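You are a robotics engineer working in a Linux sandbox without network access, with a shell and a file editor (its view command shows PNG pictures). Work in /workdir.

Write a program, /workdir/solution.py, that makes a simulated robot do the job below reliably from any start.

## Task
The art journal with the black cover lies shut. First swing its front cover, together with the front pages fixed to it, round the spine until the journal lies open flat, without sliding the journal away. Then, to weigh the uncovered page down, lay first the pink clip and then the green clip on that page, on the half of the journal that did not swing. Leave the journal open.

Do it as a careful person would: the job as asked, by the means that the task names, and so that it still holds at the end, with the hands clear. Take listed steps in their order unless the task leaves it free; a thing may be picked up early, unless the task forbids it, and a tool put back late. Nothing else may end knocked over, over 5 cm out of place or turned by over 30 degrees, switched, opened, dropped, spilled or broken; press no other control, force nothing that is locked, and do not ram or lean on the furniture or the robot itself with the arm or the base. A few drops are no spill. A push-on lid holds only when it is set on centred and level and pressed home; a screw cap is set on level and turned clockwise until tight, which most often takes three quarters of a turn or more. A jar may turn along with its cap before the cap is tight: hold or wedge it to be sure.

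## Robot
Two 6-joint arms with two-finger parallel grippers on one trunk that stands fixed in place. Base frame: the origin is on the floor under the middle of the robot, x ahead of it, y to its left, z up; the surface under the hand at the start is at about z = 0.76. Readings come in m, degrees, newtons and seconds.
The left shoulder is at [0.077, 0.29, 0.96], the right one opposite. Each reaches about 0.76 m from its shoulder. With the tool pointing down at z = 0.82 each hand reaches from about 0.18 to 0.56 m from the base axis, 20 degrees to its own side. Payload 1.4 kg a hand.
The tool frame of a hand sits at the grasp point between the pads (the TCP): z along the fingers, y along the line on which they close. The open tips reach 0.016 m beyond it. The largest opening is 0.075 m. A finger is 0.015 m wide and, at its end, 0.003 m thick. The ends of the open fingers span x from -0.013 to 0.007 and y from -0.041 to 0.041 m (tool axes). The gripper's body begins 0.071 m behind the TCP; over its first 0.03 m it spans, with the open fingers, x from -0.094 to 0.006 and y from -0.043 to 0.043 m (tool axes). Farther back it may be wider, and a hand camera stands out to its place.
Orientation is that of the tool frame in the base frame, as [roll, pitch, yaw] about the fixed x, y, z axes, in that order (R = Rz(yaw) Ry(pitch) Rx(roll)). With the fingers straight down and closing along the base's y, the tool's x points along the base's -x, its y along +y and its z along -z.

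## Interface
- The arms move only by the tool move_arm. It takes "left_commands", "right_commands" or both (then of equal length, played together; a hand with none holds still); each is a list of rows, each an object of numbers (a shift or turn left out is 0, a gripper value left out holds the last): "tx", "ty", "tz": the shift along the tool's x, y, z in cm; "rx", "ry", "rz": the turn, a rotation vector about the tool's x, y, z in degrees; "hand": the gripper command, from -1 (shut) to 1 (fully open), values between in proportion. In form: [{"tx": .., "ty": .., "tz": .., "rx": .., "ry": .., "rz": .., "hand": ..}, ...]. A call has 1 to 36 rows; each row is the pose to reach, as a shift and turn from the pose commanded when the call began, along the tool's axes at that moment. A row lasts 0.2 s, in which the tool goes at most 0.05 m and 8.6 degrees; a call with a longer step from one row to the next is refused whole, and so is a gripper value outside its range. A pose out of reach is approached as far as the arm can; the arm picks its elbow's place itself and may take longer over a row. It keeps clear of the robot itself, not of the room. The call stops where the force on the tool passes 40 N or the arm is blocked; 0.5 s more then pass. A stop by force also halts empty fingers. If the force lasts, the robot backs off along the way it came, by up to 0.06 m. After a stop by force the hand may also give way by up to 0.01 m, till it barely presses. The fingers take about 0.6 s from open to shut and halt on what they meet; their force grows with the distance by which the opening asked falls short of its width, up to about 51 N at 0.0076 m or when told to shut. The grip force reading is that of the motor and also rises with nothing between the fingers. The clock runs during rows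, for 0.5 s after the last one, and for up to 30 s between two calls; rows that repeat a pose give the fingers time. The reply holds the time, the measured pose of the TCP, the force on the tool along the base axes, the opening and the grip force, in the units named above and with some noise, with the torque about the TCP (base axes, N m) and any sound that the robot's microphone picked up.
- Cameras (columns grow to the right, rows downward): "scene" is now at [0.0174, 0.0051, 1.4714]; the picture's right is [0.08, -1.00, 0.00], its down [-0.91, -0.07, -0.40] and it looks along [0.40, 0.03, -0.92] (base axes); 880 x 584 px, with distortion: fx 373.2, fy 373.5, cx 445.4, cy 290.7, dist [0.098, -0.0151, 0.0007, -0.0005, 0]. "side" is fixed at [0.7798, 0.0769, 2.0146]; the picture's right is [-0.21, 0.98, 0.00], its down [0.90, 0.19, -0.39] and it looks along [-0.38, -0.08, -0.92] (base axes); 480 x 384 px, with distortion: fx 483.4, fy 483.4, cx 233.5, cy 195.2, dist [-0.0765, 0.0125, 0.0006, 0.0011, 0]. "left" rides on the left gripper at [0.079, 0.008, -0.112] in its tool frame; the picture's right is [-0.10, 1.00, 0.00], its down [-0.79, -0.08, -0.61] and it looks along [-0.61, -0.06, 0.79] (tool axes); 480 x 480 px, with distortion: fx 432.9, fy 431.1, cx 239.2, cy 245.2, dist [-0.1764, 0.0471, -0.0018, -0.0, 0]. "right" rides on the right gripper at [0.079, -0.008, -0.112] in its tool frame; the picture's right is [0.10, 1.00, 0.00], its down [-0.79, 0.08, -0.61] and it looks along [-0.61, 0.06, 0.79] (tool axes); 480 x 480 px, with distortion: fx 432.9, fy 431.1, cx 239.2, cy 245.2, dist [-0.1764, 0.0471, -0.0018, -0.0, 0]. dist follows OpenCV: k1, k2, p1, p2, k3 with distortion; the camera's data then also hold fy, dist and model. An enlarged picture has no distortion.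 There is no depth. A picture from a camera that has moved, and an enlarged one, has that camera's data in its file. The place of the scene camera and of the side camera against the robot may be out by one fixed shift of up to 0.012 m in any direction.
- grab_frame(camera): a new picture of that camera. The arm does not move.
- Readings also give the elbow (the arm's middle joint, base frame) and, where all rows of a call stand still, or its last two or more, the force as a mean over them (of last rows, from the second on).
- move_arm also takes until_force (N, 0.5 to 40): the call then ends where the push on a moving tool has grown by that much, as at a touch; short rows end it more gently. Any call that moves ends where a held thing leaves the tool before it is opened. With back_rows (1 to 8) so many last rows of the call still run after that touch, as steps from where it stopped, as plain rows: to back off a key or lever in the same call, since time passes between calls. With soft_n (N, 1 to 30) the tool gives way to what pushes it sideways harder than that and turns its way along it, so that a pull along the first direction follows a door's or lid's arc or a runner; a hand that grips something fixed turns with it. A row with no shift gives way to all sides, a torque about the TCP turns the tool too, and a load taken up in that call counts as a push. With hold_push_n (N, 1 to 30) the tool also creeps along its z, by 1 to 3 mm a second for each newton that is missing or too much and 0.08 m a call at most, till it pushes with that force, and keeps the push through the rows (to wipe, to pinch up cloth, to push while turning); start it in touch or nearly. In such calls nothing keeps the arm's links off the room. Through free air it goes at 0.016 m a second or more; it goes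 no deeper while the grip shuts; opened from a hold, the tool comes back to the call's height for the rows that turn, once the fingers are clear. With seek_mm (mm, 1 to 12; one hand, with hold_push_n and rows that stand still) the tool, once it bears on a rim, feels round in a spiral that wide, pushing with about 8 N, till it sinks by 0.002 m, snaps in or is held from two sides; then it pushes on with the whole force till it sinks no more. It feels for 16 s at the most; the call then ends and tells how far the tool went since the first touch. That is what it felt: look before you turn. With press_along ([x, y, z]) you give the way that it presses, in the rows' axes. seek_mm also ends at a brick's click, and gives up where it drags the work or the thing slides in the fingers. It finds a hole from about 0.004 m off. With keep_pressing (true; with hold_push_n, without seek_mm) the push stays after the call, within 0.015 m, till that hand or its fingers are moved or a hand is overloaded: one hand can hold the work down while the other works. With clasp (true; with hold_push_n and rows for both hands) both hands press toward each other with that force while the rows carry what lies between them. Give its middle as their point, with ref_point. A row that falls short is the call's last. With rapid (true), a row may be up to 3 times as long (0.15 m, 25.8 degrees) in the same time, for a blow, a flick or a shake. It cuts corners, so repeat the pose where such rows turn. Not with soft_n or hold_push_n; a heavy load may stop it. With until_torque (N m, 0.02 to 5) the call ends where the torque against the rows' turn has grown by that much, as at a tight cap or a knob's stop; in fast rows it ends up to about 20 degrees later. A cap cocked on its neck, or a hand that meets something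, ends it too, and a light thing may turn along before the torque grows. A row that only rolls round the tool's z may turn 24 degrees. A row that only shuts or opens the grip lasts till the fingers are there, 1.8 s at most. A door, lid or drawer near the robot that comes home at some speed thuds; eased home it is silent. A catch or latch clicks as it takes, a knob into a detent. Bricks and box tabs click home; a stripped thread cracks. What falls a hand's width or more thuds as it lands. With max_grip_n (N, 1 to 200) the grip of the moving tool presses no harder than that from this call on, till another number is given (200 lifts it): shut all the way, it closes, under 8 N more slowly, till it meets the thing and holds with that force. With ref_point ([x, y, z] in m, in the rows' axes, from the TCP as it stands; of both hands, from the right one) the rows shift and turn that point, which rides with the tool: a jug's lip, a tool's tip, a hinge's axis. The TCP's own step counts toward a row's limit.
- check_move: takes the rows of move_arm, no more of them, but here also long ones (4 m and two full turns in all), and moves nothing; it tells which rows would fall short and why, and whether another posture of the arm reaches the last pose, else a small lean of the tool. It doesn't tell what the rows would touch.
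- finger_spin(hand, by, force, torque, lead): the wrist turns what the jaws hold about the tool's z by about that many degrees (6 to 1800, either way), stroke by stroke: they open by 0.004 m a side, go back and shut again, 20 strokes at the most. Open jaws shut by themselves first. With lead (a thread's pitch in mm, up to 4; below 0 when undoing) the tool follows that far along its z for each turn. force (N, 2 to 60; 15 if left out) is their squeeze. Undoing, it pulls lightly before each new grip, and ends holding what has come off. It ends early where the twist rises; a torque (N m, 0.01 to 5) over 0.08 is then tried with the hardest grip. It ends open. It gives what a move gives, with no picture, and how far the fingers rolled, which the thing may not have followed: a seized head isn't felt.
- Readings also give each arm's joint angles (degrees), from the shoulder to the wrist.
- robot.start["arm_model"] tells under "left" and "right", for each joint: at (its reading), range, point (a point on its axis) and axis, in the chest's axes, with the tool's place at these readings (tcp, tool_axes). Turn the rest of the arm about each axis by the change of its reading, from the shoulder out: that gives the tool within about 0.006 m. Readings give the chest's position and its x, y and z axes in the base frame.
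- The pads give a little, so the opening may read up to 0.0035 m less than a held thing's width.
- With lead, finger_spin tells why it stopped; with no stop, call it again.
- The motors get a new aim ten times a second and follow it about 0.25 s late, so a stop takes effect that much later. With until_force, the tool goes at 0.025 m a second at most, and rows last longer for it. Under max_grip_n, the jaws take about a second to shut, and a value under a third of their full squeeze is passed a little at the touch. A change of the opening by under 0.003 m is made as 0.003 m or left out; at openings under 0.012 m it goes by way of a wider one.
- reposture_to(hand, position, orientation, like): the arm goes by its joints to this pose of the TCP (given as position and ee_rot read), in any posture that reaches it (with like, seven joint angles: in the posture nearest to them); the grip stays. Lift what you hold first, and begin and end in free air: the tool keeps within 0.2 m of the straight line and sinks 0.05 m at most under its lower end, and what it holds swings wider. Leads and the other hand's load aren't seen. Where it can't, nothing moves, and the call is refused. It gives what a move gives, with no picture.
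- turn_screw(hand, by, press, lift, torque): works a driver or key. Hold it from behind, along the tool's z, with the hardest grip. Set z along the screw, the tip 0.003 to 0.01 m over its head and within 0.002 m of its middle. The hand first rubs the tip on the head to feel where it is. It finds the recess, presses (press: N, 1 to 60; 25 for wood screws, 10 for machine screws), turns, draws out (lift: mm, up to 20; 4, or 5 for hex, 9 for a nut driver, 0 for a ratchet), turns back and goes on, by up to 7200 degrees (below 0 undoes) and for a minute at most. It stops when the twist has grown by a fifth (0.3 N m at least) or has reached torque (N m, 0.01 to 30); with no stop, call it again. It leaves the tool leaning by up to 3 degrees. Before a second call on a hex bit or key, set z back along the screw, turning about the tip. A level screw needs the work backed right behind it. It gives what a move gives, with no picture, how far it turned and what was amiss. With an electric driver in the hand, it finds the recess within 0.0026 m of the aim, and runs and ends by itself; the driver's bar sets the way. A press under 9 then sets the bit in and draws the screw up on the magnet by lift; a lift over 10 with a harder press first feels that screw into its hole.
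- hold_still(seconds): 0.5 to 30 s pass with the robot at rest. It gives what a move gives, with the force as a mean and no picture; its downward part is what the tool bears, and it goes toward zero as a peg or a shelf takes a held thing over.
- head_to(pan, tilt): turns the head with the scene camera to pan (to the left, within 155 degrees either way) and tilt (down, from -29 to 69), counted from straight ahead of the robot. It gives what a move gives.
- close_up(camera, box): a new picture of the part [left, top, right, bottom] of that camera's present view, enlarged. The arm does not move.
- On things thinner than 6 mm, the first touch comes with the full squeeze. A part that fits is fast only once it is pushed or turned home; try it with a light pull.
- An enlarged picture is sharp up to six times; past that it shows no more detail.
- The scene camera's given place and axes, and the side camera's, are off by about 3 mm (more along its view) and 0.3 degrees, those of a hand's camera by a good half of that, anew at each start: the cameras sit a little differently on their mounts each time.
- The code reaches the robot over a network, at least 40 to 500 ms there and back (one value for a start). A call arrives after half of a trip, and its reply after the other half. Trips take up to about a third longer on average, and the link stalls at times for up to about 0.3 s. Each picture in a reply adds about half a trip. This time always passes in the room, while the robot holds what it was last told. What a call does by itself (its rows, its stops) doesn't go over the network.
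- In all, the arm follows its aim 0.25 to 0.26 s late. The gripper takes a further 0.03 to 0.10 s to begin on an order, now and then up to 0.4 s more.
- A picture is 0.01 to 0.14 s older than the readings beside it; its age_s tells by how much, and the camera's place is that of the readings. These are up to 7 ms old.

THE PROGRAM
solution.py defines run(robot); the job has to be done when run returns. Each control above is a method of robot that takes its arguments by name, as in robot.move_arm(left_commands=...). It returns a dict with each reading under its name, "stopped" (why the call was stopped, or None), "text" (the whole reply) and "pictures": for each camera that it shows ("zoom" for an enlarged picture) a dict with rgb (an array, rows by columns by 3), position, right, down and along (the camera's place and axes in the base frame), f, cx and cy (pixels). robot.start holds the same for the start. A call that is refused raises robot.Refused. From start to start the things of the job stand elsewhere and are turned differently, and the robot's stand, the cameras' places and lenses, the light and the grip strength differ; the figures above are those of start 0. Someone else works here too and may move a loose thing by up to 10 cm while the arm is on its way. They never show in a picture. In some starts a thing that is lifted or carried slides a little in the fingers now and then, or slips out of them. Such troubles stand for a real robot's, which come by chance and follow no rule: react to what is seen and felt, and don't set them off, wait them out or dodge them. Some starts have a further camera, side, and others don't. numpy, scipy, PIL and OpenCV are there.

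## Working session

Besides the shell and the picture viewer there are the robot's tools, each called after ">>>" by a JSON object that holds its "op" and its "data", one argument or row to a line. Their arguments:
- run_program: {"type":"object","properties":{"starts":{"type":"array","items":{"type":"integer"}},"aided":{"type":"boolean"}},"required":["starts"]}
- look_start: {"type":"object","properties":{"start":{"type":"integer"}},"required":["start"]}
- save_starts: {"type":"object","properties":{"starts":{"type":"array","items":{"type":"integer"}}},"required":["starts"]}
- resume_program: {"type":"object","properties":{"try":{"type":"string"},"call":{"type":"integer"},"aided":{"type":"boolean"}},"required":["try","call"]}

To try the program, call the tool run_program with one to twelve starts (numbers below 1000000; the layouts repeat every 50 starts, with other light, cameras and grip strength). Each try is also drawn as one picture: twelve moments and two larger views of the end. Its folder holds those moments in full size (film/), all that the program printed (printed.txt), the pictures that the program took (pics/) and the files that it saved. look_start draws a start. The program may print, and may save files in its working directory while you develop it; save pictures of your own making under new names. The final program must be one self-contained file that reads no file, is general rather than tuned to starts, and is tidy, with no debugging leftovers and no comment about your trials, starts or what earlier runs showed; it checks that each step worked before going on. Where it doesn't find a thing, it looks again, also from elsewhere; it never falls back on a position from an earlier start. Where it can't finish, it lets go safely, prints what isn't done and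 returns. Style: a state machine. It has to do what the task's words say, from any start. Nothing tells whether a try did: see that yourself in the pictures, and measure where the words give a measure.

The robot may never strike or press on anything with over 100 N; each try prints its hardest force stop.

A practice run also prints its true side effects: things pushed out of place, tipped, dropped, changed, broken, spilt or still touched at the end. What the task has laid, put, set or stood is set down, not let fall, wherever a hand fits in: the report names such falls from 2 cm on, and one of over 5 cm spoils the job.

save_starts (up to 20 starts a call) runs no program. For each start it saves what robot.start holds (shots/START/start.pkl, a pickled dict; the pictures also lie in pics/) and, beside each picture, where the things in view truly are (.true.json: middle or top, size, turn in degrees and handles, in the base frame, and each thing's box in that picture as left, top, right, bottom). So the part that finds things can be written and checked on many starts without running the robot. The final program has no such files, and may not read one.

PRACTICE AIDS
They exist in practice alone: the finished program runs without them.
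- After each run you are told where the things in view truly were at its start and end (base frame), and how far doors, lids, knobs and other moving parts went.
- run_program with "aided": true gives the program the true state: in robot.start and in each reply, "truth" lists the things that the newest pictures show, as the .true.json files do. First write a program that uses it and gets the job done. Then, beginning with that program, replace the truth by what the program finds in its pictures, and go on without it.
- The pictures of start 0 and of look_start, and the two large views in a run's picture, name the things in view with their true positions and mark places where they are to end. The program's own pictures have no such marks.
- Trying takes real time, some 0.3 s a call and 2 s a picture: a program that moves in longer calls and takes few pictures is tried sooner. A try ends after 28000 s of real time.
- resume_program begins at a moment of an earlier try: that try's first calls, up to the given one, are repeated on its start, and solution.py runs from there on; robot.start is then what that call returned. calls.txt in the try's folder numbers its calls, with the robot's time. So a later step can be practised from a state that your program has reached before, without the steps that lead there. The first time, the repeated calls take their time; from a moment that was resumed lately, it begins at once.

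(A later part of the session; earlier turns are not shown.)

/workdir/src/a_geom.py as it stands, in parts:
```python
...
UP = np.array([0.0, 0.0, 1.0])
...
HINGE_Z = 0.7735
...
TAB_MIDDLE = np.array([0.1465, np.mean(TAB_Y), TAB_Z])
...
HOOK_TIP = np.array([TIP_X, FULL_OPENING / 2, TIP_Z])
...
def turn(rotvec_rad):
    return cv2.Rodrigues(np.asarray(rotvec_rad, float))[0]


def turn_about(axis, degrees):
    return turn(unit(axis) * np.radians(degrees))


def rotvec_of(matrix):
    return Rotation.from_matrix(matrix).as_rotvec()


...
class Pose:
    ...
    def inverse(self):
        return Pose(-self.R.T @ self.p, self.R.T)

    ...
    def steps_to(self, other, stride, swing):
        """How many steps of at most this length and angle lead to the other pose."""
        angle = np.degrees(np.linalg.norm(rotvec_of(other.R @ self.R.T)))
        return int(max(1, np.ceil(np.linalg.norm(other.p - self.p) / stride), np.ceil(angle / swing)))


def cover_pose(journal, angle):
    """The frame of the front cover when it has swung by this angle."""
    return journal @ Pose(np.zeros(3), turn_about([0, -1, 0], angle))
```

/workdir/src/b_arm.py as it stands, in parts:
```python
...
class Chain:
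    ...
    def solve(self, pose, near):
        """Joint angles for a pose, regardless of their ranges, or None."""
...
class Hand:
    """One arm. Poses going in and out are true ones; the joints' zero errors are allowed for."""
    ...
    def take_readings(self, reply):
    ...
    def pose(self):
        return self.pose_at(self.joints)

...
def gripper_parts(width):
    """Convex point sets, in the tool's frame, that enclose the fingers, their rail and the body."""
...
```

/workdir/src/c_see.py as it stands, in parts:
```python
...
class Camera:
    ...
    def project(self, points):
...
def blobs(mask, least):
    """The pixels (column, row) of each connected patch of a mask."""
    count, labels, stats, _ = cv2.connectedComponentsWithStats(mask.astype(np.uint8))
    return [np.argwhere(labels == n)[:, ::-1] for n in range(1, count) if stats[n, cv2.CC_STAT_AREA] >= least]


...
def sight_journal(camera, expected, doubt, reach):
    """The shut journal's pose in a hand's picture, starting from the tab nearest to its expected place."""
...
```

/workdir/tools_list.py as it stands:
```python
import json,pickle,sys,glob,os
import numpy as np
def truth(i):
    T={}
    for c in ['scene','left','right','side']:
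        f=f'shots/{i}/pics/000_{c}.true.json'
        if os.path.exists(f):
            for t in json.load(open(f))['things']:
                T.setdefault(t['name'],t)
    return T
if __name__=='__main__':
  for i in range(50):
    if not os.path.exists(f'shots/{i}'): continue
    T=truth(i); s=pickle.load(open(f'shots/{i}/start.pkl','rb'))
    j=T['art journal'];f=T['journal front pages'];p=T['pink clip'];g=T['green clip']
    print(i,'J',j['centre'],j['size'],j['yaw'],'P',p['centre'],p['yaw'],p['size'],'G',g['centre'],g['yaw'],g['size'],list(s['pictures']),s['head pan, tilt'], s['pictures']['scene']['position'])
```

```bash
cd /workdir; ls runs/011_start1/pics | head -60; sed -n 1,75p runs/011_start1/calls.txt | cut -c1-220; cat dev/lib.py dev/mont.py
```

```text
000_left.json
000_left.png
000_right.json
000_right.png
000_scene.json
000_scene.png
000_side.json
000_side.png
005_scene.json
005_scene.png
006_zoom.json
006_zoom.png
007_zoom.json
007_zoom.png
010_left.json
010_left.png
012_left.json
012_left.png
016_right.json
016_right.png
019_right.json
019_right.png
022_zoom.json
022_zoom.png
023_zoom.json
023_zoom.png
028_right.json
028_right.png
031_right.json
031_right.png
041_right.json
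041_right.png
042_left.json
042_left.png
043_right.json
043_right.png
053_zoom.json
053_zoom.png
054_zoom.json
054_zoom.png
057_left.json
057_left.png
060_left.json
060_left.png
064_right.json
064_right.png
066_right.json
066_right.png
069_zoom.json
069_zoom.png
070_zoom.json
070_zoom.png
075_right.json
075_right.png
078_right.json
078_right.png
088_right.json
088_right.png
093_right.json
093_right.png
1 2.4 s move_arm
2 5.3 s move_arm
3 6.8 s head_to
4 7.1 s grab_frame
5 7.6 s close_up
6 8.2 s close_up
7 12.6 s move_arm
8 12.9 s grab_frame
9 15.2 s move_arm
10 15.6 s grab_frame
11 19.7 s move_arm
12 23.6 s move_arm
13 24.0 s grab_frame
14 26.4 s move_arm
15 26.9 s grab_frame
16 31.7 s move_arm
17 32.0 s close_up
18 32.7 s close_up
19 37.5 s move_arm
20 43.6 s move_arm
21 44.0 s grab_frame
22 45.8 s move_arm
23 47.5 s move_arm
24 47.8 s grab_frame
25 49.1 s move_arm
26 50.2 s move_arm
27 51.9 s move_arm
28 53.0 s move_arm
29 54.4 s move_arm
30 56.3 s move_arm
31 58.0 s move_arm
32 58.3 s grab_frame
33 59.0 s grab_frame
34 59.5 s grab_frame
35 61.3 s move_arm
36 63.0 s move_arm
37 65.0 s move_arm
38 66.7 s move_arm
39 72.7 s move_arm
40 77.2 s move_arm
41 77.5 s close_up
42 78.2 s close_up
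43 82.5 s move_arm
44 82.9 s grab_frame
45 85.1 s move_arm
46 85.6 s grab_frame
47 89.7 s move_arm
48 93.7 s move_arm
49 94.0 s grab_frame
50 96.3 s move_arm
51 96.6 s grab_frame
52 101.3 s move_arm
53 101.6 s close_up
54 102.2 s close_up
55 107.1 s move_arm
56 113.2 s move_arm
57 113.6 s grab_frame
58 115.3 s move_arm
59 117.0 s move_arm
60 117.3 s grab_frame
61 118.6 s move_arm
62 119.7 s move_arm
63 121.5 s move_arm
64 122.6 s move_arm
65 124.3 s move_arm
66 126.4 s move_arm
67 128.4 s move_arm
68 128.7 s grab_frame
69 130.8 s move_arm
70 132.4 s move_arm
71 134.1 s move_arm
72 134.4 s grab_frame
73 135.0 s grab_frame
74 135.5 s grab_frame
75 137.5 s move_arm
import pickle,sys,json,types,time,glob
for _f in ('a_geom','b_arm','c_see','d_clip','e_job'): exec(open(f'/workdir/src/{_f}.py').read())
from tools_list import truth
import sys
from PIL import Image, ImageDraw
import numpy as np
def mont(files,out,cols=3,size=640,gamma=0.7):
    ims=[]
    for f in files:
        im=Image.open(f).convert('RGB'); s=size/im.width
        im=im.resize((size,int(im.height*s)),Image.LANCZOS)
        im=Image.fromarray(((np.asarray(im)/255.)**gamma*255).astype('uint8'))
        ImageDraw.Draw(im).text((3,3),'/'.join(f.split('/')[-3:]),fill=(255,255,0)); ims.append(im)
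    h=max(i.height for i in ims); rows=(len(ims)+cols-1)//cols
    M=Image.new('RGB',(size*cols,h*rows))
    for n,i in enumerate(ims): M.paste(i,((n%cols)*size,(n//cols)*h))
    M.save(out)
if __name__=='__main__':
    mont(sys.argv[3:],'/workdir/v/m.png',int(sys.argv[1]),int(sys.argv[2]))
```

```bash
cd /workdir; P=runs/011_start1/pics; ls $P/*right.png | head -14 | tr '\n' ' '; python dev/mont.py 3 560 $P/028_right.png $P/031_right.png $P/041_right.png $P/078_right.png $P/088_right.png $P/093_right.png
```

```text
runs/011_start1/pics/000_right.png runs/011_start1/pics/016_right.png runs/011_start1/pics/019_right.png runs/011_start1/pics/028_right.png runs/011_start1/pics/031_right.png runs/011_start1/pics/041_right.png runs/011_start1/pics/043_right.png runs/011_start1/pics/064_right.png runs/011_start1/pics/066_right.png runs/011_start1/pics/075_right.png runs/011_start1/pics/078_right.png runs/011_start1/pics/088_right.png runs/011_start1/pics/093_right.png runs/011_start1/pics/095_right.png 
```

View /workdir/v/m.png

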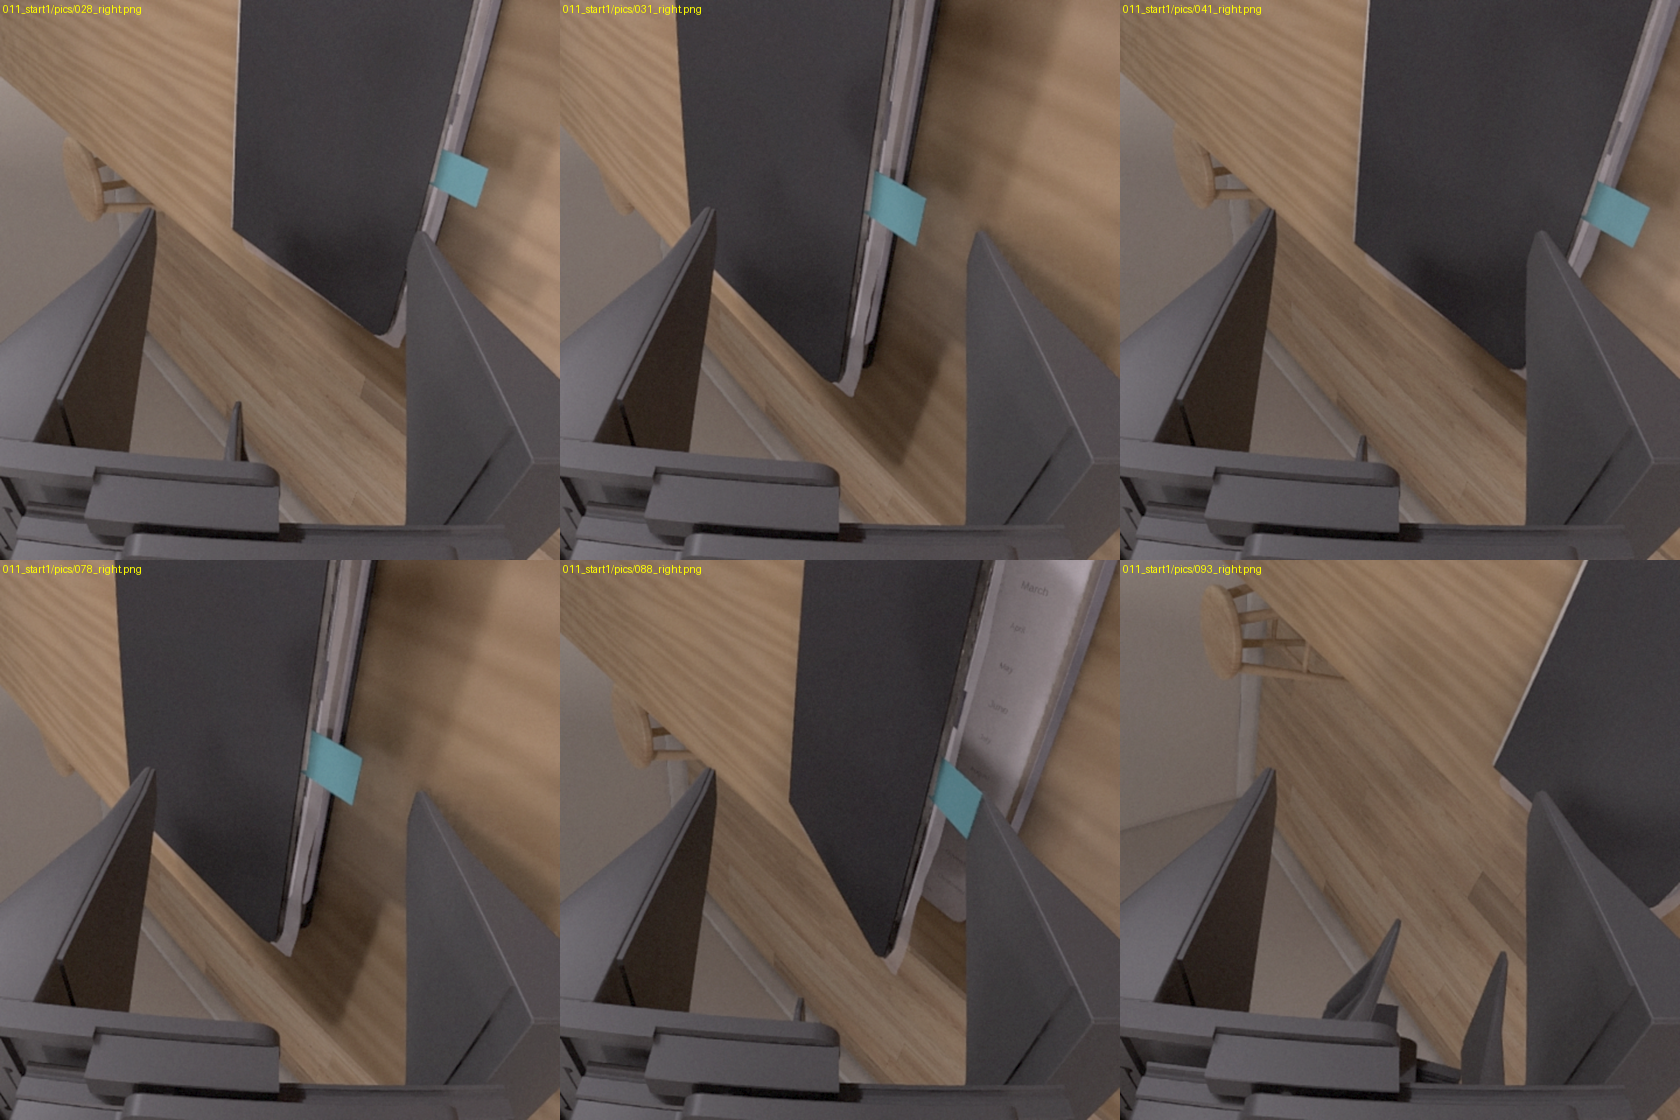

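```bash
cd /workdir; cat > dev/t4.py <<'EOF'
exec(open('/workdir/dev/lib.py').read())
run=sys.argv[1]
log=pickle.load(open(f'runs/{run}/log.pkl','rb'))
start=log[0][2]
class R: pass
r=R(); r.start=start
H=Hand(r,'right')
piv=None; ang=0
for n,(name,kw,rep) in enumerate(log):
    for t in rep.get('truth',[]) or []:
        if t['name']=='journal front pages': piv=t['pivot']; ang=t['now']; T=t
    if name=='move_arm' and 'right_commands' in kw: last=rep
    if name=='grab_frame' and kw['camera']=='right':
        cam=Camera(rep['pictures']['right'])
        tool=cam.pose@H.mount.inverse()
        for part in gripper_parts(0.075):
            cv2.fillConvexPoly(cam.hidden, cv2.convexHull(cam.project(tool(part)).astype(np.int32)),1)
        J=Pose(piv,turn_about(UP,-135)); J.p[2]=HINGE_Z
        C=cover_pose(J,ang)
        if np.linalg.norm(tool(HOOK_TIP)-C(TAB_MIDDLE))>0.1: continue
        seen=sight_journal(cam,C,(0.02,0.06,0.06),0.01)
        rd=C.inverse()(tool(HOOK_TIP))*1000
        if seen is None: print(n,ang,'none',rd.round(1)); continue
        tr=seen.inverse()(tool(HOOK_TIP))*1000
        print(n,ang,'read',rd.round(1),'seen',tr.round(1),'diff(J)',(J.R.T@C.R@(tr-rd)).round(1),'rot',np.degrees(J.R.T@rotvec_of(C.R@seen.R.T)).round(1),'F',last['right_wrist_force'])
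EOF
python dev/t4.py 011_start1; python dev/t4.py 011_start9;  python dev/t4.py 011_start21
```

```text
21 -0.0 read [169.4 -12.9  56.8] seen [163.5 -11.6  59.9] diff(J) [-5.8  1.3  3. ] rot [ 3.5 -0.8  2.3] F [1.3, -1.6, 3.9]
24 -0.0 read [173.3 -12.4  -8.7] seen [166.7 -15.1  -7.6] diff(J) [-6.6 -2.7  1.1] rot [ 3.6 -0.7  2.7] F [-2.7, 0.0, 4.1]
32 -0.0 read [145.  -10.6  45.8] seen [139.2 -11.1  46.5] diff(J) [-5.8 -0.5  0.7] rot [ 3.5 -0.5  2.3] F [0.1, 0.2, -3.5]
34 -0.0 read [145.1 -10.4  45.8] seen [139.1 -11.2  46.5] diff(J) [-6.  -0.8  0.6] rot [ 3.5 -0.5  2.4] F [0.1, 0.2, -3.5]
57 -0.0 read [170.4 -11.3  57.9] seen [164.8 -10.2  60.8] diff(J) [-5.6  1.1  2.8] rot [ 3.4 -0.8  2.3] F [-1.1, -0.9, 1.7]
60 -0.0 read [174.4 -12.8  -9.1] seen [167.7 -14.9  -8. ] diff(J) [-6.7 -2.1  1.1] rot [ 3.6 -0.7  2.7] F [-1.6, -0.7, 3.3]
68 18.1 none [154.   -9.6  -1.6]
95 -0.0 read [167.8 -13.4  56.5] seen [162.3 -12.1  59.5] diff(J) [-5.5  1.3  3. ] rot [ 3.5 -0.8  2.3] F [-0.6, -1.3, 2.0]
98 -0.0 read [173.7 -13.  -10.6] seen [167.1 -15.9  -9.6] diff(J) [-6.6 -2.8  1. ] rot [ 3.6 -0.7  2.7] F [-1.0, -0.3, 1.8]
108 -0.0 read [143.4 -10.2  48.3] seen [138.2  -9.6  49. ] diff(J) [-5.1  0.5  0.6] rot [ 3.5 -0.6  2.3] F [-0.8, -1.0, -4.1]
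110 -0.0 read [143.4 -10.2  48.4] seen [138.2  -9.7  49.1] diff(J) [-5.2  0.4  0.6] rot [ 3.5 -0.6  2.3] F [-0.8, -1.0, -4.1]
133 -0.0 read [169.3 -11.5  58.5] seen [164.2  -9.8  61.3] diff(J) [-5.   1.7  2.8] rot [ 3.5 -0.8  2.3] F [-2.3, -1.7, 1.3]
136 -0.0 read [171.7 -13.7  -9.5] seen [166.2 -14.2  -8.2] diff(J) [-5.6 -0.5  1.4] rot [ 3.5 -0.8  2.6] F [0.6, -0.9, 2.4]
145 18.1 none [154.8 -11.5  -1.8]
172 -0.0 read [169.4 -12.7  59.2] seen [163.3 -11.2  62. ] diff(J) [-6.1  1.5  2.8] rot [ 3.4 -0.8  2.3] F [-1.4, -1.2, 1.9]
175 -0.0 read [174.7 -11.5  -9.2] seen [167.1 -14.2  -8.7] diff(J) [-7.6 -2.7  0.5] rot [ 3.6 -0.5  3. ] F [0.0, 0.7, 1.9]
183 17.8 none [154.9  -9.4  -0.4]
210 -0.0 read [168.1 -12.5  60.7] seen [162.6 -11.9  63.7] diff(J) [-5.5  0.6  3. ] rot [ 3.5 -0.9  1.9] F [-1.9, -0.6, 3.0]
213 -0.0 read [173.2 -11.4  -8.9] seen [166.9 -14.8  -7.3] diff(J) [-6.3 -3.4  1.7] rot [ 3.5 -0.7  2.2] F [-1.5, 0.2, 2.7]
220 17.0 none [155.6  -9.   -0.3]
247 -0.0 read [170.7 -13.5  60. ] seen [165.3 -13.1  62.8] diff(J) [-5.4  0.4  2.8] rot [ 3.4 -0.8  1.8] F [-2.4, -1.9, 1.7]
250 -0.0 read [173.1 -11.1  -9.7] seen [166.7 -14.8  -8.9] diff(J) [-6.4 -3.6  0.9] rot [ 3.5 -0.7  2.1] F [0.3, 0.2, 2.2]
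260 17.6 none [155.4  -8.1  -0.4]
287 -0.0 read [172.3 -12.9  57.3] seen [165.9 -13.3  60.2] diff(J) [-6.3 -0.4  2.8] rot [ 3.5 -0.8  1.5] F [2.2, 0.6, 0.3]
290 -0.0 read [174.3 -11.2  -9.9] seen [166.6 -15.8  -9.3] diff(J) [-7.7 -4.6  0.6] rot [ 3.5 -0.6  1.9] F [0.4, 1.6, 3.8]
320 -0.0 read [171.1  -5.9  58.1] seen [165.4 -11.   60.7] diff(J) [-5.7 -5.2  2.6] rot [ 3.4 -0.8  0.1] F [-1.3, -1.9, 1.6]
323 -0.0 read [173.   -7.3 -10.5] seen [166.1 -16.   -9.6] diff(J) [-6.8 -8.7  1. ] rot [ 3.5 -0.7  0.4] F [-1.7, -1.4, 3.3]
332 16.7 none [155.8  -4.4  -0.3]
359 -0.0 read [171.   -7.   58.1] seen [165.2 -12.7  60.7] diff(J) [-5.8 -5.7  2.6] rot [ 3.4 -0.8 -0. ] F [3.0, 0.9, 1.4]
362 -0.0 read [174.   -6.4  -9.6] seen [167.2 -16.2  -8.8] diff(J) [-6.9 -9.8  0.8] rot [ 3.6 -0.7  0.3] F [-1.6, -0.1, 3.0]
370 -0.0 read [146.   -4.7  47.1] seen [139.4  -9.7  47.4] diff(J) [-6.6 -5.   0.3] rot [ 3.5 -0.6  0.1] F [0.1, -0.1, -2.5]
372 -0.0 read [145.9  -4.8  47.3] seen [139.3  -9.7  47.6] diff(J) [-6.6 -4.9  0.3] rot [ 3.5 -0.5  0. ] F [0.1, -0.1, -2.5]
395 -0.0 read [171.3  -7.3  59.3] seen [165.  -12.1  61.9] diff(J) [-6.3 -4.8  2.6] rot [ 3.5 -0.8  0. ] F [-3.0, -2.3, 2.6]
398 -0.0 read [174.9  -6.8  -9.4] seen [167.1 -16.   -8.8] diff(J) [-7.7 -9.2  0.6] rot [ 3.5 -0.6  0.4] F [-0.1, 0.8, 2.1]
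407 17.6 none [ 1.567e+02 -2.700e+00  1.000e-01]
434 -0.0 read [171.6  -4.   59. ] seen [165.9 -10.8  61.5] diff(J) [-5.7 -6.8  2.4] rot [ 3.4 -0.8 -0.5] F [-1.3, -1.2, 2.3]
437 -0.0 read [174.7  -6.6 -10.3] seen [167.6 -16.7 -10.2] diff(J) [ -7.1 -10.    0.1] rot [ 3.6 -0.4  0.1] F [0.8, 0.4, 2.1]
464 -0.0 read [173.3  -3.4  61.2] seen [167.  -12.4  63.5] diff(J) [-6.3 -9.1  2.3] rot [ 3.4 -0.8 -1.2] F [1.7, 0.1, 1.9]
467 -0.0 read [174.3  -2.2  -7.7] seen [166.9 -15.2  -7.2] diff(J) [ -7.4 -13.    0.4] rot [ 3.5 -0.6 -0.8] F [1.6, 1.0, 3.6]
475 17.9 none [154.5  -1.4  -0.5]
479 47.7 none [157.6  -4.4  -2.9]
484 41.4 read [215.5   7.9  12.1] seen [208.7  -4.2  17.1] diff(J) [ -8.3 -12.1  -0.8] rot [ 3.3  0.1 -0.6] F [6.3, 2.4, -0.1]
20 -0.0 none [131.8  -4.4  80. ]
22 -0.0 none [125.5  11.   43.5]
21 -0.0 read [162.3 -23.9  63.8] seen [165.6  -7.3  51.3] diff(J) [  3.3  16.6 -12.5] rot [ 2.2 -4.1  0.5] F [-1.5, -3.6, 3.7]
24 -0.0 read [163.7 -27.6   4.9] seen [166.6 -11.2  -6.9] diff(J) [  2.9  16.5 -11.9] rot [ 2.4 -4.3  0.9] F [1.1, -0.2, 3.3]
29 19.6 none [147.9 -30.9  12.8]
33 47.7 none [157.1 -33.1  13.2]
38 40.5 read [211.6 -22.8  31.7] seen [202.8  -8.9  19.5] diff(J) [  1.2  13.9 -15. ] rot [ 1.8 -4.2  1.6] F [2.6, 2.9, 0.0]<string>:93: RuntimeWarning: invalid value encountered in divide
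Traceback (most recent call last):
  File "/workdir/dev/t4.py", line 21, in <module>
    seen=sight_journal(cam,C,(0.02,0.06,0.06),0.01)
  File "<string>", line 182, in sight_journal
  File "<string>", line 138, in fit
  File "<string>", line 100, in find_edges
ValueError: arange: cannot compute length
```

```bash
cd /workdir; cat > dev/t5.py <<'EOF'
exec(open('/workdir/dev/lib.py').read())
from PIL import Image
ims=[]
for spec in sys.argv[1:]:
    run,ns=spec.split(':')
    log=pickle.load(open(f'runs/{run}/log.pkl','rb'))
    for n in map(int,ns.split(',')):
        rgb=np.asarray(log[n][2]['pictures']['right']['rgb'])
        c=cv2.resize(rgb[120:300,270:450],None,fx=2.5,fy=2.5,interpolation=cv2.INTER_CUBIC)
        c=((c/255.)**0.7*255).astype('uint8').copy()
        cv2.putText(c,f'{run} {n}',(5,15),0,0.5,(255,255,0))
        ims.append(c)
while len(ims)%4: ims.append(ims[0]*0)
Image.fromarray(np.vstack([np.hstack(ims[i:i+4]) for i in range(0,len(ims),4)])).save('v/m.png')
EOF
python dev/t5.py 011_start1:68,145,475,479 011_start9:48,52 011_start21:29,33
```

```text
(no output)
```

View /workdir/v/m.png

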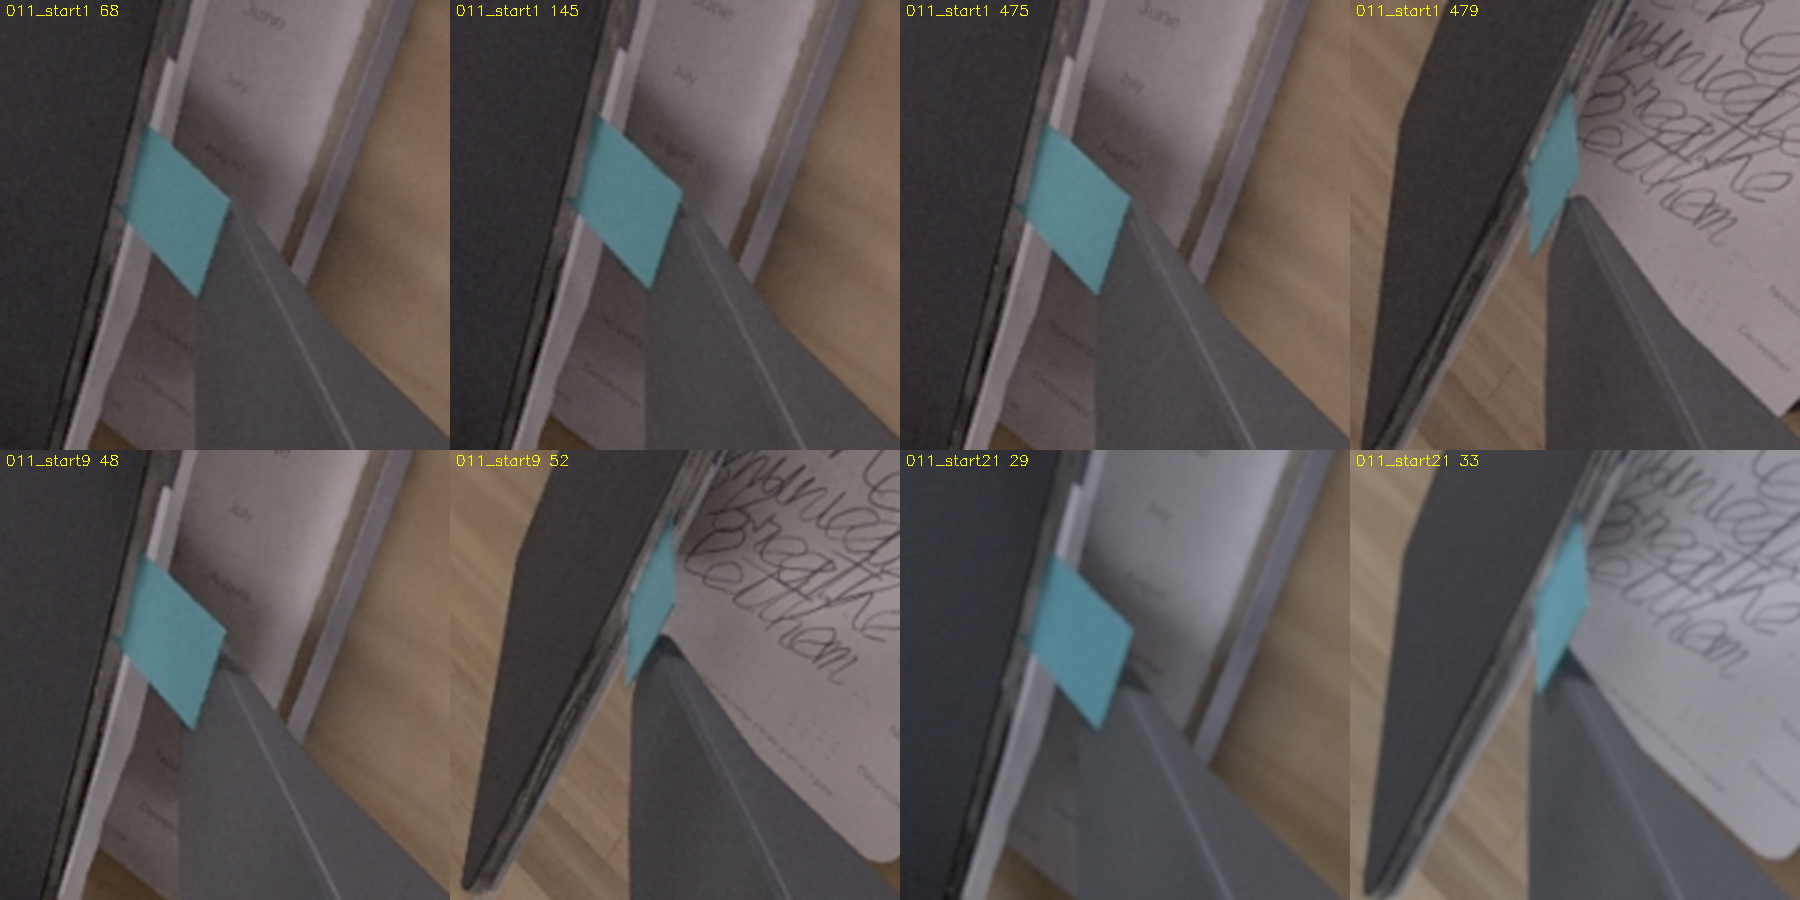

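```bash
cd /workdir; cat > dev/t6.py <<'EOF'
exec(open('/workdir/dev/lib.py').read())
for run in sys.argv[1:]:
    log=pickle.load(open(f'runs/{run}/log.pkl','rb'))
    class R: pass
    r=R(); r.start=log[0][2]
    H=Hand(r,'right'); ang=0
    print(run, H.mount.p.round(4))
    for n,(name,kw,rep) in enumerate(log):
        for t in rep.get('truth',[]) or []:
            if t['name']=='journal front pages': piv=t['pivot']; ang=t['now']
        if name=='grab_frame' and kw['camera']=='right' and 5<ang<60:
            cam=Camera(rep['pictures']['right']); tool=cam.pose@H.mount.inverse()
            J=Pose(piv,turn_about(UP,-135)); J.p[2]=HINGE_Z; C=tool.inverse()@cover_pose(J,ang)
            cam.pose=H.mount
            teal=cam.teal(); b=max(blobs(teal>0.12,15),key=len)
            thr=np.median(teal[b[:,1],b[:,0]])/2
            b=max(blobs(teal>thr,15),key=len)
            lo=b[np.argmax(b[:,1]+0.2*b[:,0])]; hi=b[np.argmax(b[:,0]-0.3*b[:,1])]
            rays=cam.rays(np.array([lo,hi]))
            P=cam.pose.p+rays*((0.0375-cam.pose.p[1])/rays[:,1:2])
            print(n,ang,lo,hi,(P*1000).round(1).tolist(),'len',round(np.linalg.norm(P[0]-P[1])*1000,1),'area',len(b))
EOF
python dev/t6.py 011_start1 011_start9 011_start21 008_start0 008_start1 010_start1; python -c "
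import json;print(json.load(open('/workdir/runs/011_start1/pics/088_right.json')))"
```

```text
011_start1 [ 0.0792 -0.0088 -0.112 ]
68 18.1 [349 237] [361 200] [[-4.3, 37.5, 6.0], [11.1, 37.5, 5.5]] len 15.4 area 1624
145 18.1 [350 234] [362 197] [[-2.9, 37.5, 6.0], [12.3, 37.5, 5.5]] len 15.2 area 1658
183 17.8 [348 236] [359 198] [[-4.7, 37.5, 7.2], [10.5, 37.5, 7.8]] len 15.2 area 1597
220 17.0 [347 236] [359 200] [[-5.4, 37.5, 8.1], [10.0, 37.5, 7.2]] len 15.5 area 1617
260 17.6 [348 234] [359 197] [[-4.3, 37.5, 7.8], [10.7, 37.5, 8.0]] len 15.0 area 1609
332 16.7 [348 234] [359 197] [[-4.3, 37.5, 7.8], [10.7, 37.5, 8.0]] len 15.0 area 1651
407 17.6 [347 235] [359 198] [[-5.2, 37.5, 8.4], [10.5, 37.5, 7.8]] len 15.7 area 1594
475 17.9 [349 236] [361 199] [[-4.1, 37.5, 6.3], [11.3, 37.5, 5.8]] len 15.4 area 1641
479 47.7 [344 219] [358 160] [[-3.5, 37.5, 16.0], [18.9, 37.5, 18.7]] len 22.6 area 720
484 41.4 [348 157] [358 120] [[14.4, 37.5, 30.0], [29.0, 37.5, 29.4]] len 14.6 area 498
011_start9 [ 0.0796 -0.0083 -0.1125]
48 18.8 [347 230] [359 191] [[-2.8, 37.5, 8.3], [13.2, 37.5, 7.9]] len 16.0 area 1652
52 49.2 [343 211] [358 150] [[-1.1, 37.5, 17.7], [22.4, 37.5, 19.6]] len 23.5 area 686
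57 42.1 [355 153] [366 114] [[20.2, 37.5, 21.8], [34.6, 37.5, 21.1]] len 14.5 area 519
011_start21 [ 0.0795 -0.0089 -0.1123]
29 19.6 [349 231] [362 191] [[-3.2, 37.5, 7.5], [13.4, 37.5, 6.8]] len 16.6 area 1741
33 47.7 [347 216] [362 150] [[-1.0, 37.5, 13.6], [23.0, 37.5, 17.2]] len 24.3 area 887
38 40.5 [359 156] [373 128] [[20.2, 37.5, 18.5], [32.7, 37.5, 12.8]] len 13.8 area 634
008_start0 [ 0.0802 -0.0073 -0.1119]
31 19.4 [348 239] [359 201] [[-2.9, 37.5, 4.5], [12.1, 37.5, 4.9]] len 15.0 area 1620
34 37.2 [347 234] [358 195] [[-2.5, 37.5, 6.8], [12.9, 37.5, 7.3]] len 15.4 area 1003
38 32.8 [352 153] [359 121] [[19.7, 37.5, 24.4], [31.0, 37.5, 25.7]] len 11.4 area 672
008_start1 [ 0.0792 -0.0088 -0.112 ]
34 17.1 [347 238] [358 201] [[-5.9, 37.5, 7.6], [9.3, 37.5, 7.8]] len 15.1 area 1596
37 37.8 [348 238] [359 201] [[-5.2, 37.5, 6.7], [9.8, 37.5, 7.0]] len 15.0 area 926
41 34.7 [334 158] [341 127] [[5.4, 37.5, 47.3], [18.7, 37.5, 47.9]] len 13.4 area 552
010_start1 [ 0.0792 -0.0088 -0.112 ]
31 17.9 [347 243] [360 207] [[-7.0, 37.5, 6.2], [9.0, 37.5, 4.6]] len 16.1 area 1609
34 38.1 [348 239] [359 203] [[-5.4, 37.5, 6.4], [9.4, 37.5, 6.5]] len 14.7 area 902
39 33.0 [347 163] [354 132] [[12.3, 37.5, 29.3], [24.1, 37.5, 30.5]] len 11.8 area 611
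{'position': [0.5487, -0.1474, 0.9318], 'right': [-0.428, -0.4737, -0.7697], 'down': [-0.9031, 0.1921, 0.384], 'along': [-0.0341, 0.8595, -0.5099], 'f': 432.9, 'cx': 239.2, 'cy': 245.2, 'fy': 431.1, 'dist': [-0.1764, 0.0471, -0.0018, -0.0, 0], 'model': 'radial', 'age_s': 0.044}
```

```bash
cd /workdir; cat > dev/t7.py <<'EOF'
exec(open('/workdir/dev/lib.py').read())
run=sys.argv[1]; a,b=int(sys.argv[2]),int(sys.argv[3])
log=pickle.load(open(f'runs/{run}/log.pkl','rb'))
class R: pass
r=R(); r.start=log[0][2]
H=Hand(r,'right'); ang=0; aim=H.read
for n,(name,kw,rep) in enumerate(log[:b+1]):
    for t in rep.get('truth',[]) or []:
        if t['name']=='journal front pages': piv=t['pivot']; ang=t['now']
    if name=='move_arm' and 'right_commands' in kw:
        row=kw['right_commands'][-1]
        aim=aim@Pose(np.array([row['tx'],row['ty'],row['tz']])/100,turn(np.radians([row['rx'],row['ry'],row['rz']])))
        H.take_readings(rep)
        if n>=a:
            J=Pose(piv,turn_about(UP,-135)); J.p[2]=HINGE_Z
            ja=H.chain.solve(aim,H.joints)
            f=lambda p:(J.inverse()(p(HOOK_TIP))*1000).round(1)
            q=f(H.read); qa=f(aim)
            print(n,ang,'aim',qa,round(np.hypot(qa[0],qa[2]),1),'read',q,round(np.hypot(q[0],q[2]),1),'joints',H.joints.round(1),'lag',(ja-H.joints).round(1),'F',rep['right_wrist_force'])
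EOF
python dev/t7.py 011_start1 20 31; echo; python dev/t7.py 011_start1 58 71; echo;  python dev/t7.py 011_start9 38 52; echo;  python dev/t7.py 011_start21 20 33
```

```text
20 -0.0 aim [168.  -15.   52.1] 175.9 read [167.6 -12.5  57.1] 177.1 joints [ 29.4  30.2 113.4 -13.1  78.3 -94.7] lag [ 0.2  0.6  0.2 -0.2 -0.3 -0.5] F [1.3, -1.6, 3.9]
22 -0.0 aim [171.2 -12.3   6.7] 171.3 read [168.6 -12.4  11.6] 169.0 joints [ 29.1  37.  115.5 -21.8  77.3 -95.6] lag [-0.2  0.5  0.3 -0.3 -0.3 -0.4] F [-1.2, 0.0, 3.1]
23 -0.0 aim [173.9 -12.2 -13.2] 174.4 read [171.4 -12.1  -8.2] 171.6 joints [ 28.9  40.  116.1 -25.1  77.  -96. ] lag [-0.2  0.5  0.2 -0.  -0.3 -0.4] F [-2.7, 0.0, 4.1]
25 -0.0 aim [173.4  -9.  -11.2] 173.8 read [173.5 -10.8  -9.6] 173.8 joints [ 28.7  40.  116.  -24.3  77.  -96. ] lag [-0.2  0.4 -0.1 -0.1 -0.1 -0.4] F [-2.8, -0.8, 0.8]
26 -0.0 aim [172.9  -7.3  -8.5] 173.1 read [172.7  -9.5  -8.3] 172.9 joints [ 28.6  39.9 116.1 -24.7  77.1 -96.2] lag [-0.3  0.1 -0.1  0.1 -0.2 -0.3] F [-0.9, 1.5, 0.2]
27 -0.0 aim [153.   -6.7  -7.4] 153.2 read [152.8  -6.2  -2.9] 152.8 joints [ 28.9  41.9 111.  -22.3  77.2 -96.1] lag [ 0.1  0.7 -0.5  0.4  0.2  0.3] F [-4.8, -2.9, 1.5]
28 -0.0 aim [153.1  -9.1 -11.3] 153.5 read [153.1  -7.5  -7.6] 153.3 joints [ 29.1  42.5 110.6 -22.2  77.5 -95.6] lag [ 0.2  0.5 -0.6  0.7  0.2  0.2] F [-3.1, -2.1, 2.2]
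29 -0.0 aim [151.8 -10.6   6.5] 151.9 read [156.3  -9.9  -2.5] 156.3 joints [ 29.3  41.2 110.1 -18.8  77.6 -95.5] lag [ 0.3 -0.8 -0.6  0.7  0.3  0.3] F [-0.5, -1.2, -2.8]
30 -0.0 aim [145.2  -9.9  35.6] 149.5 read [148.9  -8.9  26. ] 151.2 joints [ 29.4  37.8 108.5 -15.   77.7 -95.5] lag [ 0.3 -1.  -0.2  0.1  0.2  0.4] F [-0.9, -0.3, -2.6]
31 -0.0 aim [139.9 -10.7  56.9] 151.0 read [143.4 -10.2  46.7] 150.8 joints [ 29.3  35.6 106.7 -11.2  76.4 -96.1] lag [ 0.1 -0.9 -0.5  0.7 -0.2 -0.5] F [0.1, 0.2, -3.5]

58 -0.0 aim [171.1 -12.1   6.8] 171.2 read [168.3 -11.7  12.9] 168.8 joints [ 29.   36.9 115.  -21.   77.3 -95.5] lag [-0.1  0.6  0.8 -1.1 -0.3 -0.6] F [0.0, 0.5, 1.6]
59 -0.0 aim [174.1 -12.5 -14.1] 174.7 read [172.5 -12.2  -8.3] 172.7 joints [ 29.   39.9 116.6 -25.5  77.3 -96. ] lag [-0.2  0.8  0.2 -0.5 -0.7 -0.6] F [-1.6, -0.7, 3.3]
61 -0.0 aim [172.8  -9.6 -11.8] 173.2 read [172.7 -11.8  -8.6] 172.9 joints [ 28.9  39.9 116.6 -25.6  77.1 -96.1] lag [-0.4  0.6 -0.6  0.6 -0.6 -0.5] F [-2.2, 0.0, 1.0]
62 -0.0 aim [173.   -7.6  -9.8] 173.3 read [173.6  -9.4  -8.8] 173.8 joints [ 28.5  39.9 116.5 -25.3  76.9 -96.2] lag [-0.3  0.3 -0.8  1.1 -0.4 -0.3] F [-6.0, -2.7, 2.4]
63 -0.0 aim [152.5  -7.6  -8.1] 152.7 read [152.4  -6.2  -3.1] 152.4 joints [ 28.9  41.9 110.4 -21.4  77.1 -96. ] lag [ 0.1  0.7 -0.5  0.4  0.1  0.2] F [-4.1, -2.7, 0.7]
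64 -0.0 aim [153.1 -10.6 -11.9] 153.6 read [153.9  -9.6  -8. ] 154.1 joints [ 29.2  42.4 110.6 -21.6  77.4 -95.4] lag [ 0.2  0.7 -0.4 -0.   0.2  0.1] F [-3.3, -3.3, 1.3]
65 -0.0 aim [151.  -10.6   6.3] 151.1 read [155.7 -10.9  -3.6] 155.7 joints [ 29.4  41.4 110.2 -19.3  77.5 -95.4] lag [ 0.2 -0.9 -0.4  0.3  0.3  0.1] F [-0.4, 0.1, -2.9]
66 6.4 aim [145.7 -10.3  36.5] 150.2 read [155.8 -11.8  19.5] 157.0 joints [ 29.6  37.9 109.  -14.1  78.  -95.3] lag [ 0.1 -1.2 -0.3 -1.3  0.  -0. ] F [-0.5, -0.7, -2.7]
67 18.0 aim [135.3  -8.9  64.9] 150.1 read [144.9  -8.9  46.9] 152.3 joints [ 29.3  35.6 106.7 -11.3  76.6 -96.4] lag [ 0.1 -1.2 -0.6 -0.8 -0.6 -0.5] F [2.9, 2.6, -5.2]
69 29.7 aim [123.6 -10.3  88.8] 152.2 read [129.8 -11.   73.6] 149.2 joints [ 28.9  34.6 101.2  -4.5  73.2 -99.5] lag [-0.1 -1.1 -0.5 -0.2 -0.7 -0.7] F [-0.7, 0.5, -2.5]
70 37.5 aim [115.2 -10.9 105.6] 156.3 read [120.2 -12.4  91.9] 151.3 joints [  28.3   34.7   95.7    2.5   69.8 -102.8] lag [-0.2 -1.  -0.4 -0.4 -0.6 -0.5] F [-5.9, -2.4, -1.7]
71 -0.0 aim [ 99.8 -10.5 122.2] 157.8 read [ 98.6 -11.3 127.8] 161.4 joints [  28.2   35.    88.2    7.8   67.7 -104.9] lag [-0.2  0.6 -0.3  0.6 -0.5 -0.4] F [-4.7, -1.6, -0.6]

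38 -0.0 aim [165.9 -15.9  52.5] 174.0 read [163.2 -14.4  59. ] 173.5 joints [ 35.3  20.5 129.6 -21.   81.7 -93.1] lag [ 0.1  0.7  0.8 -1.1 -0.1 -0.4] F [1.7, -0.2, 4.0]
40 -0.0 aim [163.2 -16.6  11.6] 163.6 read [161.2 -17.1  17.5] 162.1 joints [ 35.6  28.5 130.9 -30.2  81.7 -93.1] lag [-0.1  0.9  0.4 -1.   0.  -0.3] F [-2.3, -1.3, 3.9]
41 -0.0 aim [165.5 -16.2  -9.2] 165.8 read [163.8 -16.7  -4.5] 163.9 joints [ 35.5  32.8 131.8 -35.4  81.7 -93.1] lag [-0.   0.7  0.  -0.2  0.  -0.5] F [-0.2, -0.3, 1.5]
43 -0.0 aim [144.7 -15.   -8.5] 144.9 read [144.8 -14.2  -5. ] 144.9 joints [ 35.7  35.3 126.8 -32.7  82.  -93.1] lag [ 0.3  0.6 -0.5  0.5  0.4 -0.3] F [-2.3, -2.2, 1.8]
44 -0.0 aim [144.1 -16.9  -7.1] 144.3 read [143.8 -16.7  -4.3] 143.9 joints [ 36.2  35.2 126.5 -32.3  82.3 -93. ] lag [ 0.2  0.4 -0.5  0.7  0.4 -0.2] F [0.0, -0.8, -1.2]
45 -0.0 aim [143.5 -17.   11. ] 143.9 read [147.7 -17.4   2.1] 147.7 joints [ 36.2  33.1 126.  -28.2  82.3 -93.1] lag [ 0.2 -1.  -0.4  0.5  0.4  0.1] F [1.6, 0.2, -3.2]
46 7.6 aim [136.8 -16.7  38.9] 142.2 read [146.6 -17.4  24.2] 148.6 joints [ 36.4  29.2 125.1 -23.3  82.9 -92.7] lag [ 0.1 -1.  -0.6 -0.9 -0.   0. ] F [-0.1, -1.7, -3.6]
47 18.7 aim [127.5 -17.8  66. ] 143.6 read [136.3 -17.9  52. ] 145.9 joints [ 36.1  26.2 122.6 -19.5  81.3 -93.8] lag [-0.1 -0.9 -0.6 -0.7 -0.7 -0.5] F [-2.6, -1.4, -3.9]
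49 28.8 aim [116.7 -17.   88. ] 146.2 read [123.3 -18.6  74.9] 144.3 joints [ 34.9  24.6 118.3 -13.2  76.8 -97.3] lag [-0.1 -0.9 -0.6 -0.4 -0.1 -0.6] F [-0.2, 2.2, -2.2]
50 36.5 aim [106.6 -19.  106.7] 150.8 read [112.5 -21.2  93.2] 146.1 joints [  34.7   24.1  113.6   -7.    74.4 -100. ] lag [-0.2 -0.9 -0.8  0.1 -0.3 -0.6] F [-0.3, 0.6, -2.8]
51 49.2 aim [ 90.9 -19.3 125.4] 154.9 read [ 94.7 -20.4 120.7] 153.4 joints [  34.1   24.1  106.9   -0.6   71.7 -102.6] lag [-0.1  0.1 -0.9  0.2 -0.1 -0.3] F [-2.1, -0.2, -2.3]

20 -0.0 aim [161.7 -25.   61.8] 173.1 read [160.9 -23.4  65.1] 173.6 joints [ 44.9  10.4 145.  -29.6  88.8 -86.8] lag [ 0.1  0.5  0.2 -0.4 -0.3 -0.4] F [-1.5, -3.6, 3.7]
22 -0.0 aim [162.2 -27.5  22.4] 163.7 read [160.1 -27.   27.2] 162.4 joints [ 45.4  20.1 147.1 -41.7  88.9 -86.7] lag [ 0.1  0.7  0.   0.  -0.1 -0.2] F [0.6, -0.9, 3.7]
23 -0.0 aim [164.4 -28.    2.9] 164.4 read [161.8 -27.5   6.5] 161.9 joints [ 45.5  25.1 147.3 -46.1  88.8 -86.9] lag [ 0.1  0.4  0.1  0.2 -0.  -0.2] F [1.1, -0.2, 3.3]
25 -0.0 aim [144.  -28.7   3.8] 144.1 read [144.8 -28.4   6.2] 144.9 joints [ 45.6  27.  143.  -43.5  88.8 -86.9] lag [ 0.2  0.5 -0.7  0.8  0.3  0.1] F [-1.1, -2.9, 1.9]
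26 0.2 aim [141.6 -28.9  20.8] 143.1 read [147.9 -28.1  13.3] 148.5 joints [ 45.7  24.2 142.1 -38.2  89.3 -86.6] lag [ 0.3 -0.5 -0.6 -0.3  0.4  0.3] F [-0.2, -0.3, -3.2]
27 6.9 aim [134.5 -30.4  46.9] 142.4 read [146.1 -28.4  32.4] 149.6 joints [ 45.9  20.2 141.2 -33.7  89.9 -86.1] lag [ 0.2 -0.9 -0.7 -1.3 -0.   0. ] F [2.0, 0.2, -5.0]
28 19.6 aim [124.9 -32.1  75.2] 145.8 read [133.6 -30.4  62.7] 147.6 joints [ 45.4  15.9 138.7 -28.9  87.9 -87.7] lag [ 0.  -0.8 -0.5 -1.1 -0.5 -0.4] F [-0.2, 2.0, -0.1]
30 28.4 aim [116.1 -31.9  96.5] 151.0 read [123.3 -31.5  84.4] 149.4 joints [ 44.2  13.1 135.  -22.   83.9 -91.3] lag [-0.3 -0.8 -0.8 -0.2 -0.8 -0.3] F [-1.4, 1.8, -5.3]
31 36.5 aim [105.4 -32.  115.3] 156.2 read [112.1 -32.5 103.1] 152.3 joints [ 42.9  11.9 130.8 -16.2  79.9 -94.2] lag [-0.2 -0.7 -1.   0.2 -0.5 -0.3] F [-0.1, 0.8, -3.7]
32 47.7 aim [ 89.3 -31.9 133.5] 160.6 read [ 94.6 -32.9 126.2] 157.7 joints [ 42.2  11.9 124.4  -9.5  77.4 -96.6] lag [-0.2 -0.1 -0.7 -0.3 -0.3 -0.3] F [-3.6, -1.8, -2.8]
```

```bash
cd /workdir; cat > dev/t8.py <<'EOF'
exec(open('/workdir/dev/lib.py').read())
for run in sys.argv[1:]:
  log=pickle.load(open(f'runs/{run}/log.pkl','rb'))
  class R: pass
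  r=R(); r.start=log[0][2]
  for side in ('left','right'):
    H=Hand(r,side); aim=H.read; D=[]; prevj=H.joints.copy()
    for n,(name,kw,rep) in enumerate(log):
        if name=='move_arm' and side+'_commands' in kw:
            rows=kw[side+'_commands']
            P=[aim]+[aim@Pose(np.array([row['tx'],row['ty'],row['tz']])/100,turn(np.radians([row['rx'],row['ry'],row['rz']]))) for row in rows]
            aim=P[-1]
            H.take_readings(rep)
            if rep['stopped'] or aim.steps_to(H.read,0.03,8)>1: aim=H.read; continue
            ja=H.chain.solve(aim,H.joints); jb=H.chain.solve(P[max(0,len(P)-4)],H.joints); jc=H.chain.solve(P[-2],H.joints)
            if ja is None or jb is None or jc is None: continue
            D.append(np.r_[ja-H.joints,ja-jb,ja-jc])
    D=np.array(D); s=''
    for j in range(6):
        p=D[(D[:,6+j]>2)&(D[:,12+j]>0),j]; m=D[(D[:,6+j]<-2)&(D[:,12+j]<0),j]
        f=lambda v:f'{np.mean(v):+.2f}({np.std(v):.2f})' if len(v) else '   -   '
        s+=f' | {f(p)} {f(m)}'
    print(run[-10:],side[0],s)
EOF
python dev/t8.py 011_start1 011_start9 011_start21 008_start0 005_start1
```

```text
011_start1 l  | +0.15(0.13) -0.21(0.20) | +0.57(0.51) -0.66(0.24) | +0.28(0.29) -0.52(0.85) | +0.43(0.39) -0.29(0.28) | +0.38(0.14) -0.32(0.13) | +0.35(0.21) -0.39(0.21)
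011_start1 r  | +0.11(0.17) -0.29(0.32) | +0.83(0.58) -0.58(0.33) | +0.37(0.61) -0.46(1.04) | +0.04(0.56) -0.60(0.39) | +0.24(0.17) -0.54(0.28) | +0.28(0.35) -0.34(0.31)
011_start9 l  | +0.10(0.07) -0.24(0.20) | +0.60(0.21) -0.62(0.35) | -0.03(0.22) -0.49(0.23) | +0.35(0.10) -0.22(0.36) | +0.31(0.11) -0.24(0.09) | +0.39(0.18) -0.34(0.05)
011_start9 r  | +0.12(0.14) -0.16(0.16) | +0.47(0.34) -0.79(0.23) | +0.58(0.50) -0.24(0.70) | +0.14(0.50) -0.56(0.37) | +0.36(0.08) -0.22(0.10) | +0.13(0.15) -0.41(0.18)
11_start21 l  | +0.08(0.06) -0.16(0.19) | +0.45(0.23) -0.65(0.13) | +0.24(0.18) -0.35(0.24) | +0.19(0.19) -0.57(0.49) | +0.22(0.30) -0.60(0.08) | +0.31(0.20) -0.15(0.21)
11_start21 r  | +0.23(0.12) -0.29(0.13) | +0.72(0.16) -0.62(0.26) | +0.35(0.25) -0.72(0.25) | +0.07(0.49) -0.22(0.25) | +0.66(0.00) -0.58(0.18) | +0.33(0.07) -0.26(0.16)
008_start0 l  | +0.12(0.29) +0.02(0.16) | +0.58(0.21) -0.45(0.23) | +0.56(0.23) -0.29(0.35) | +0.10(0.36) -0.52(0.23) | +0.14(0.26) -0.37(0.05) | +0.27(0.10) -0.24(0.13)
008_start0 r  | +0.15(0.15) -0.18(0.15) | +0.53(0.22) -0.67(0.27) | +0.26(0.23) -0.40(0.33) | +0.24(0.35) -0.34(0.32) | +0.43(0.07) -0.45(0.06) | +0.33(0.14) -0.21(0.14)Traceback (most recent call last):
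  File "/workdir/dev/t8.py", line 5, in <module>
    r=R(); r.start=log[0][2]
                   ~~~~~~^^^
KeyError: 2
```

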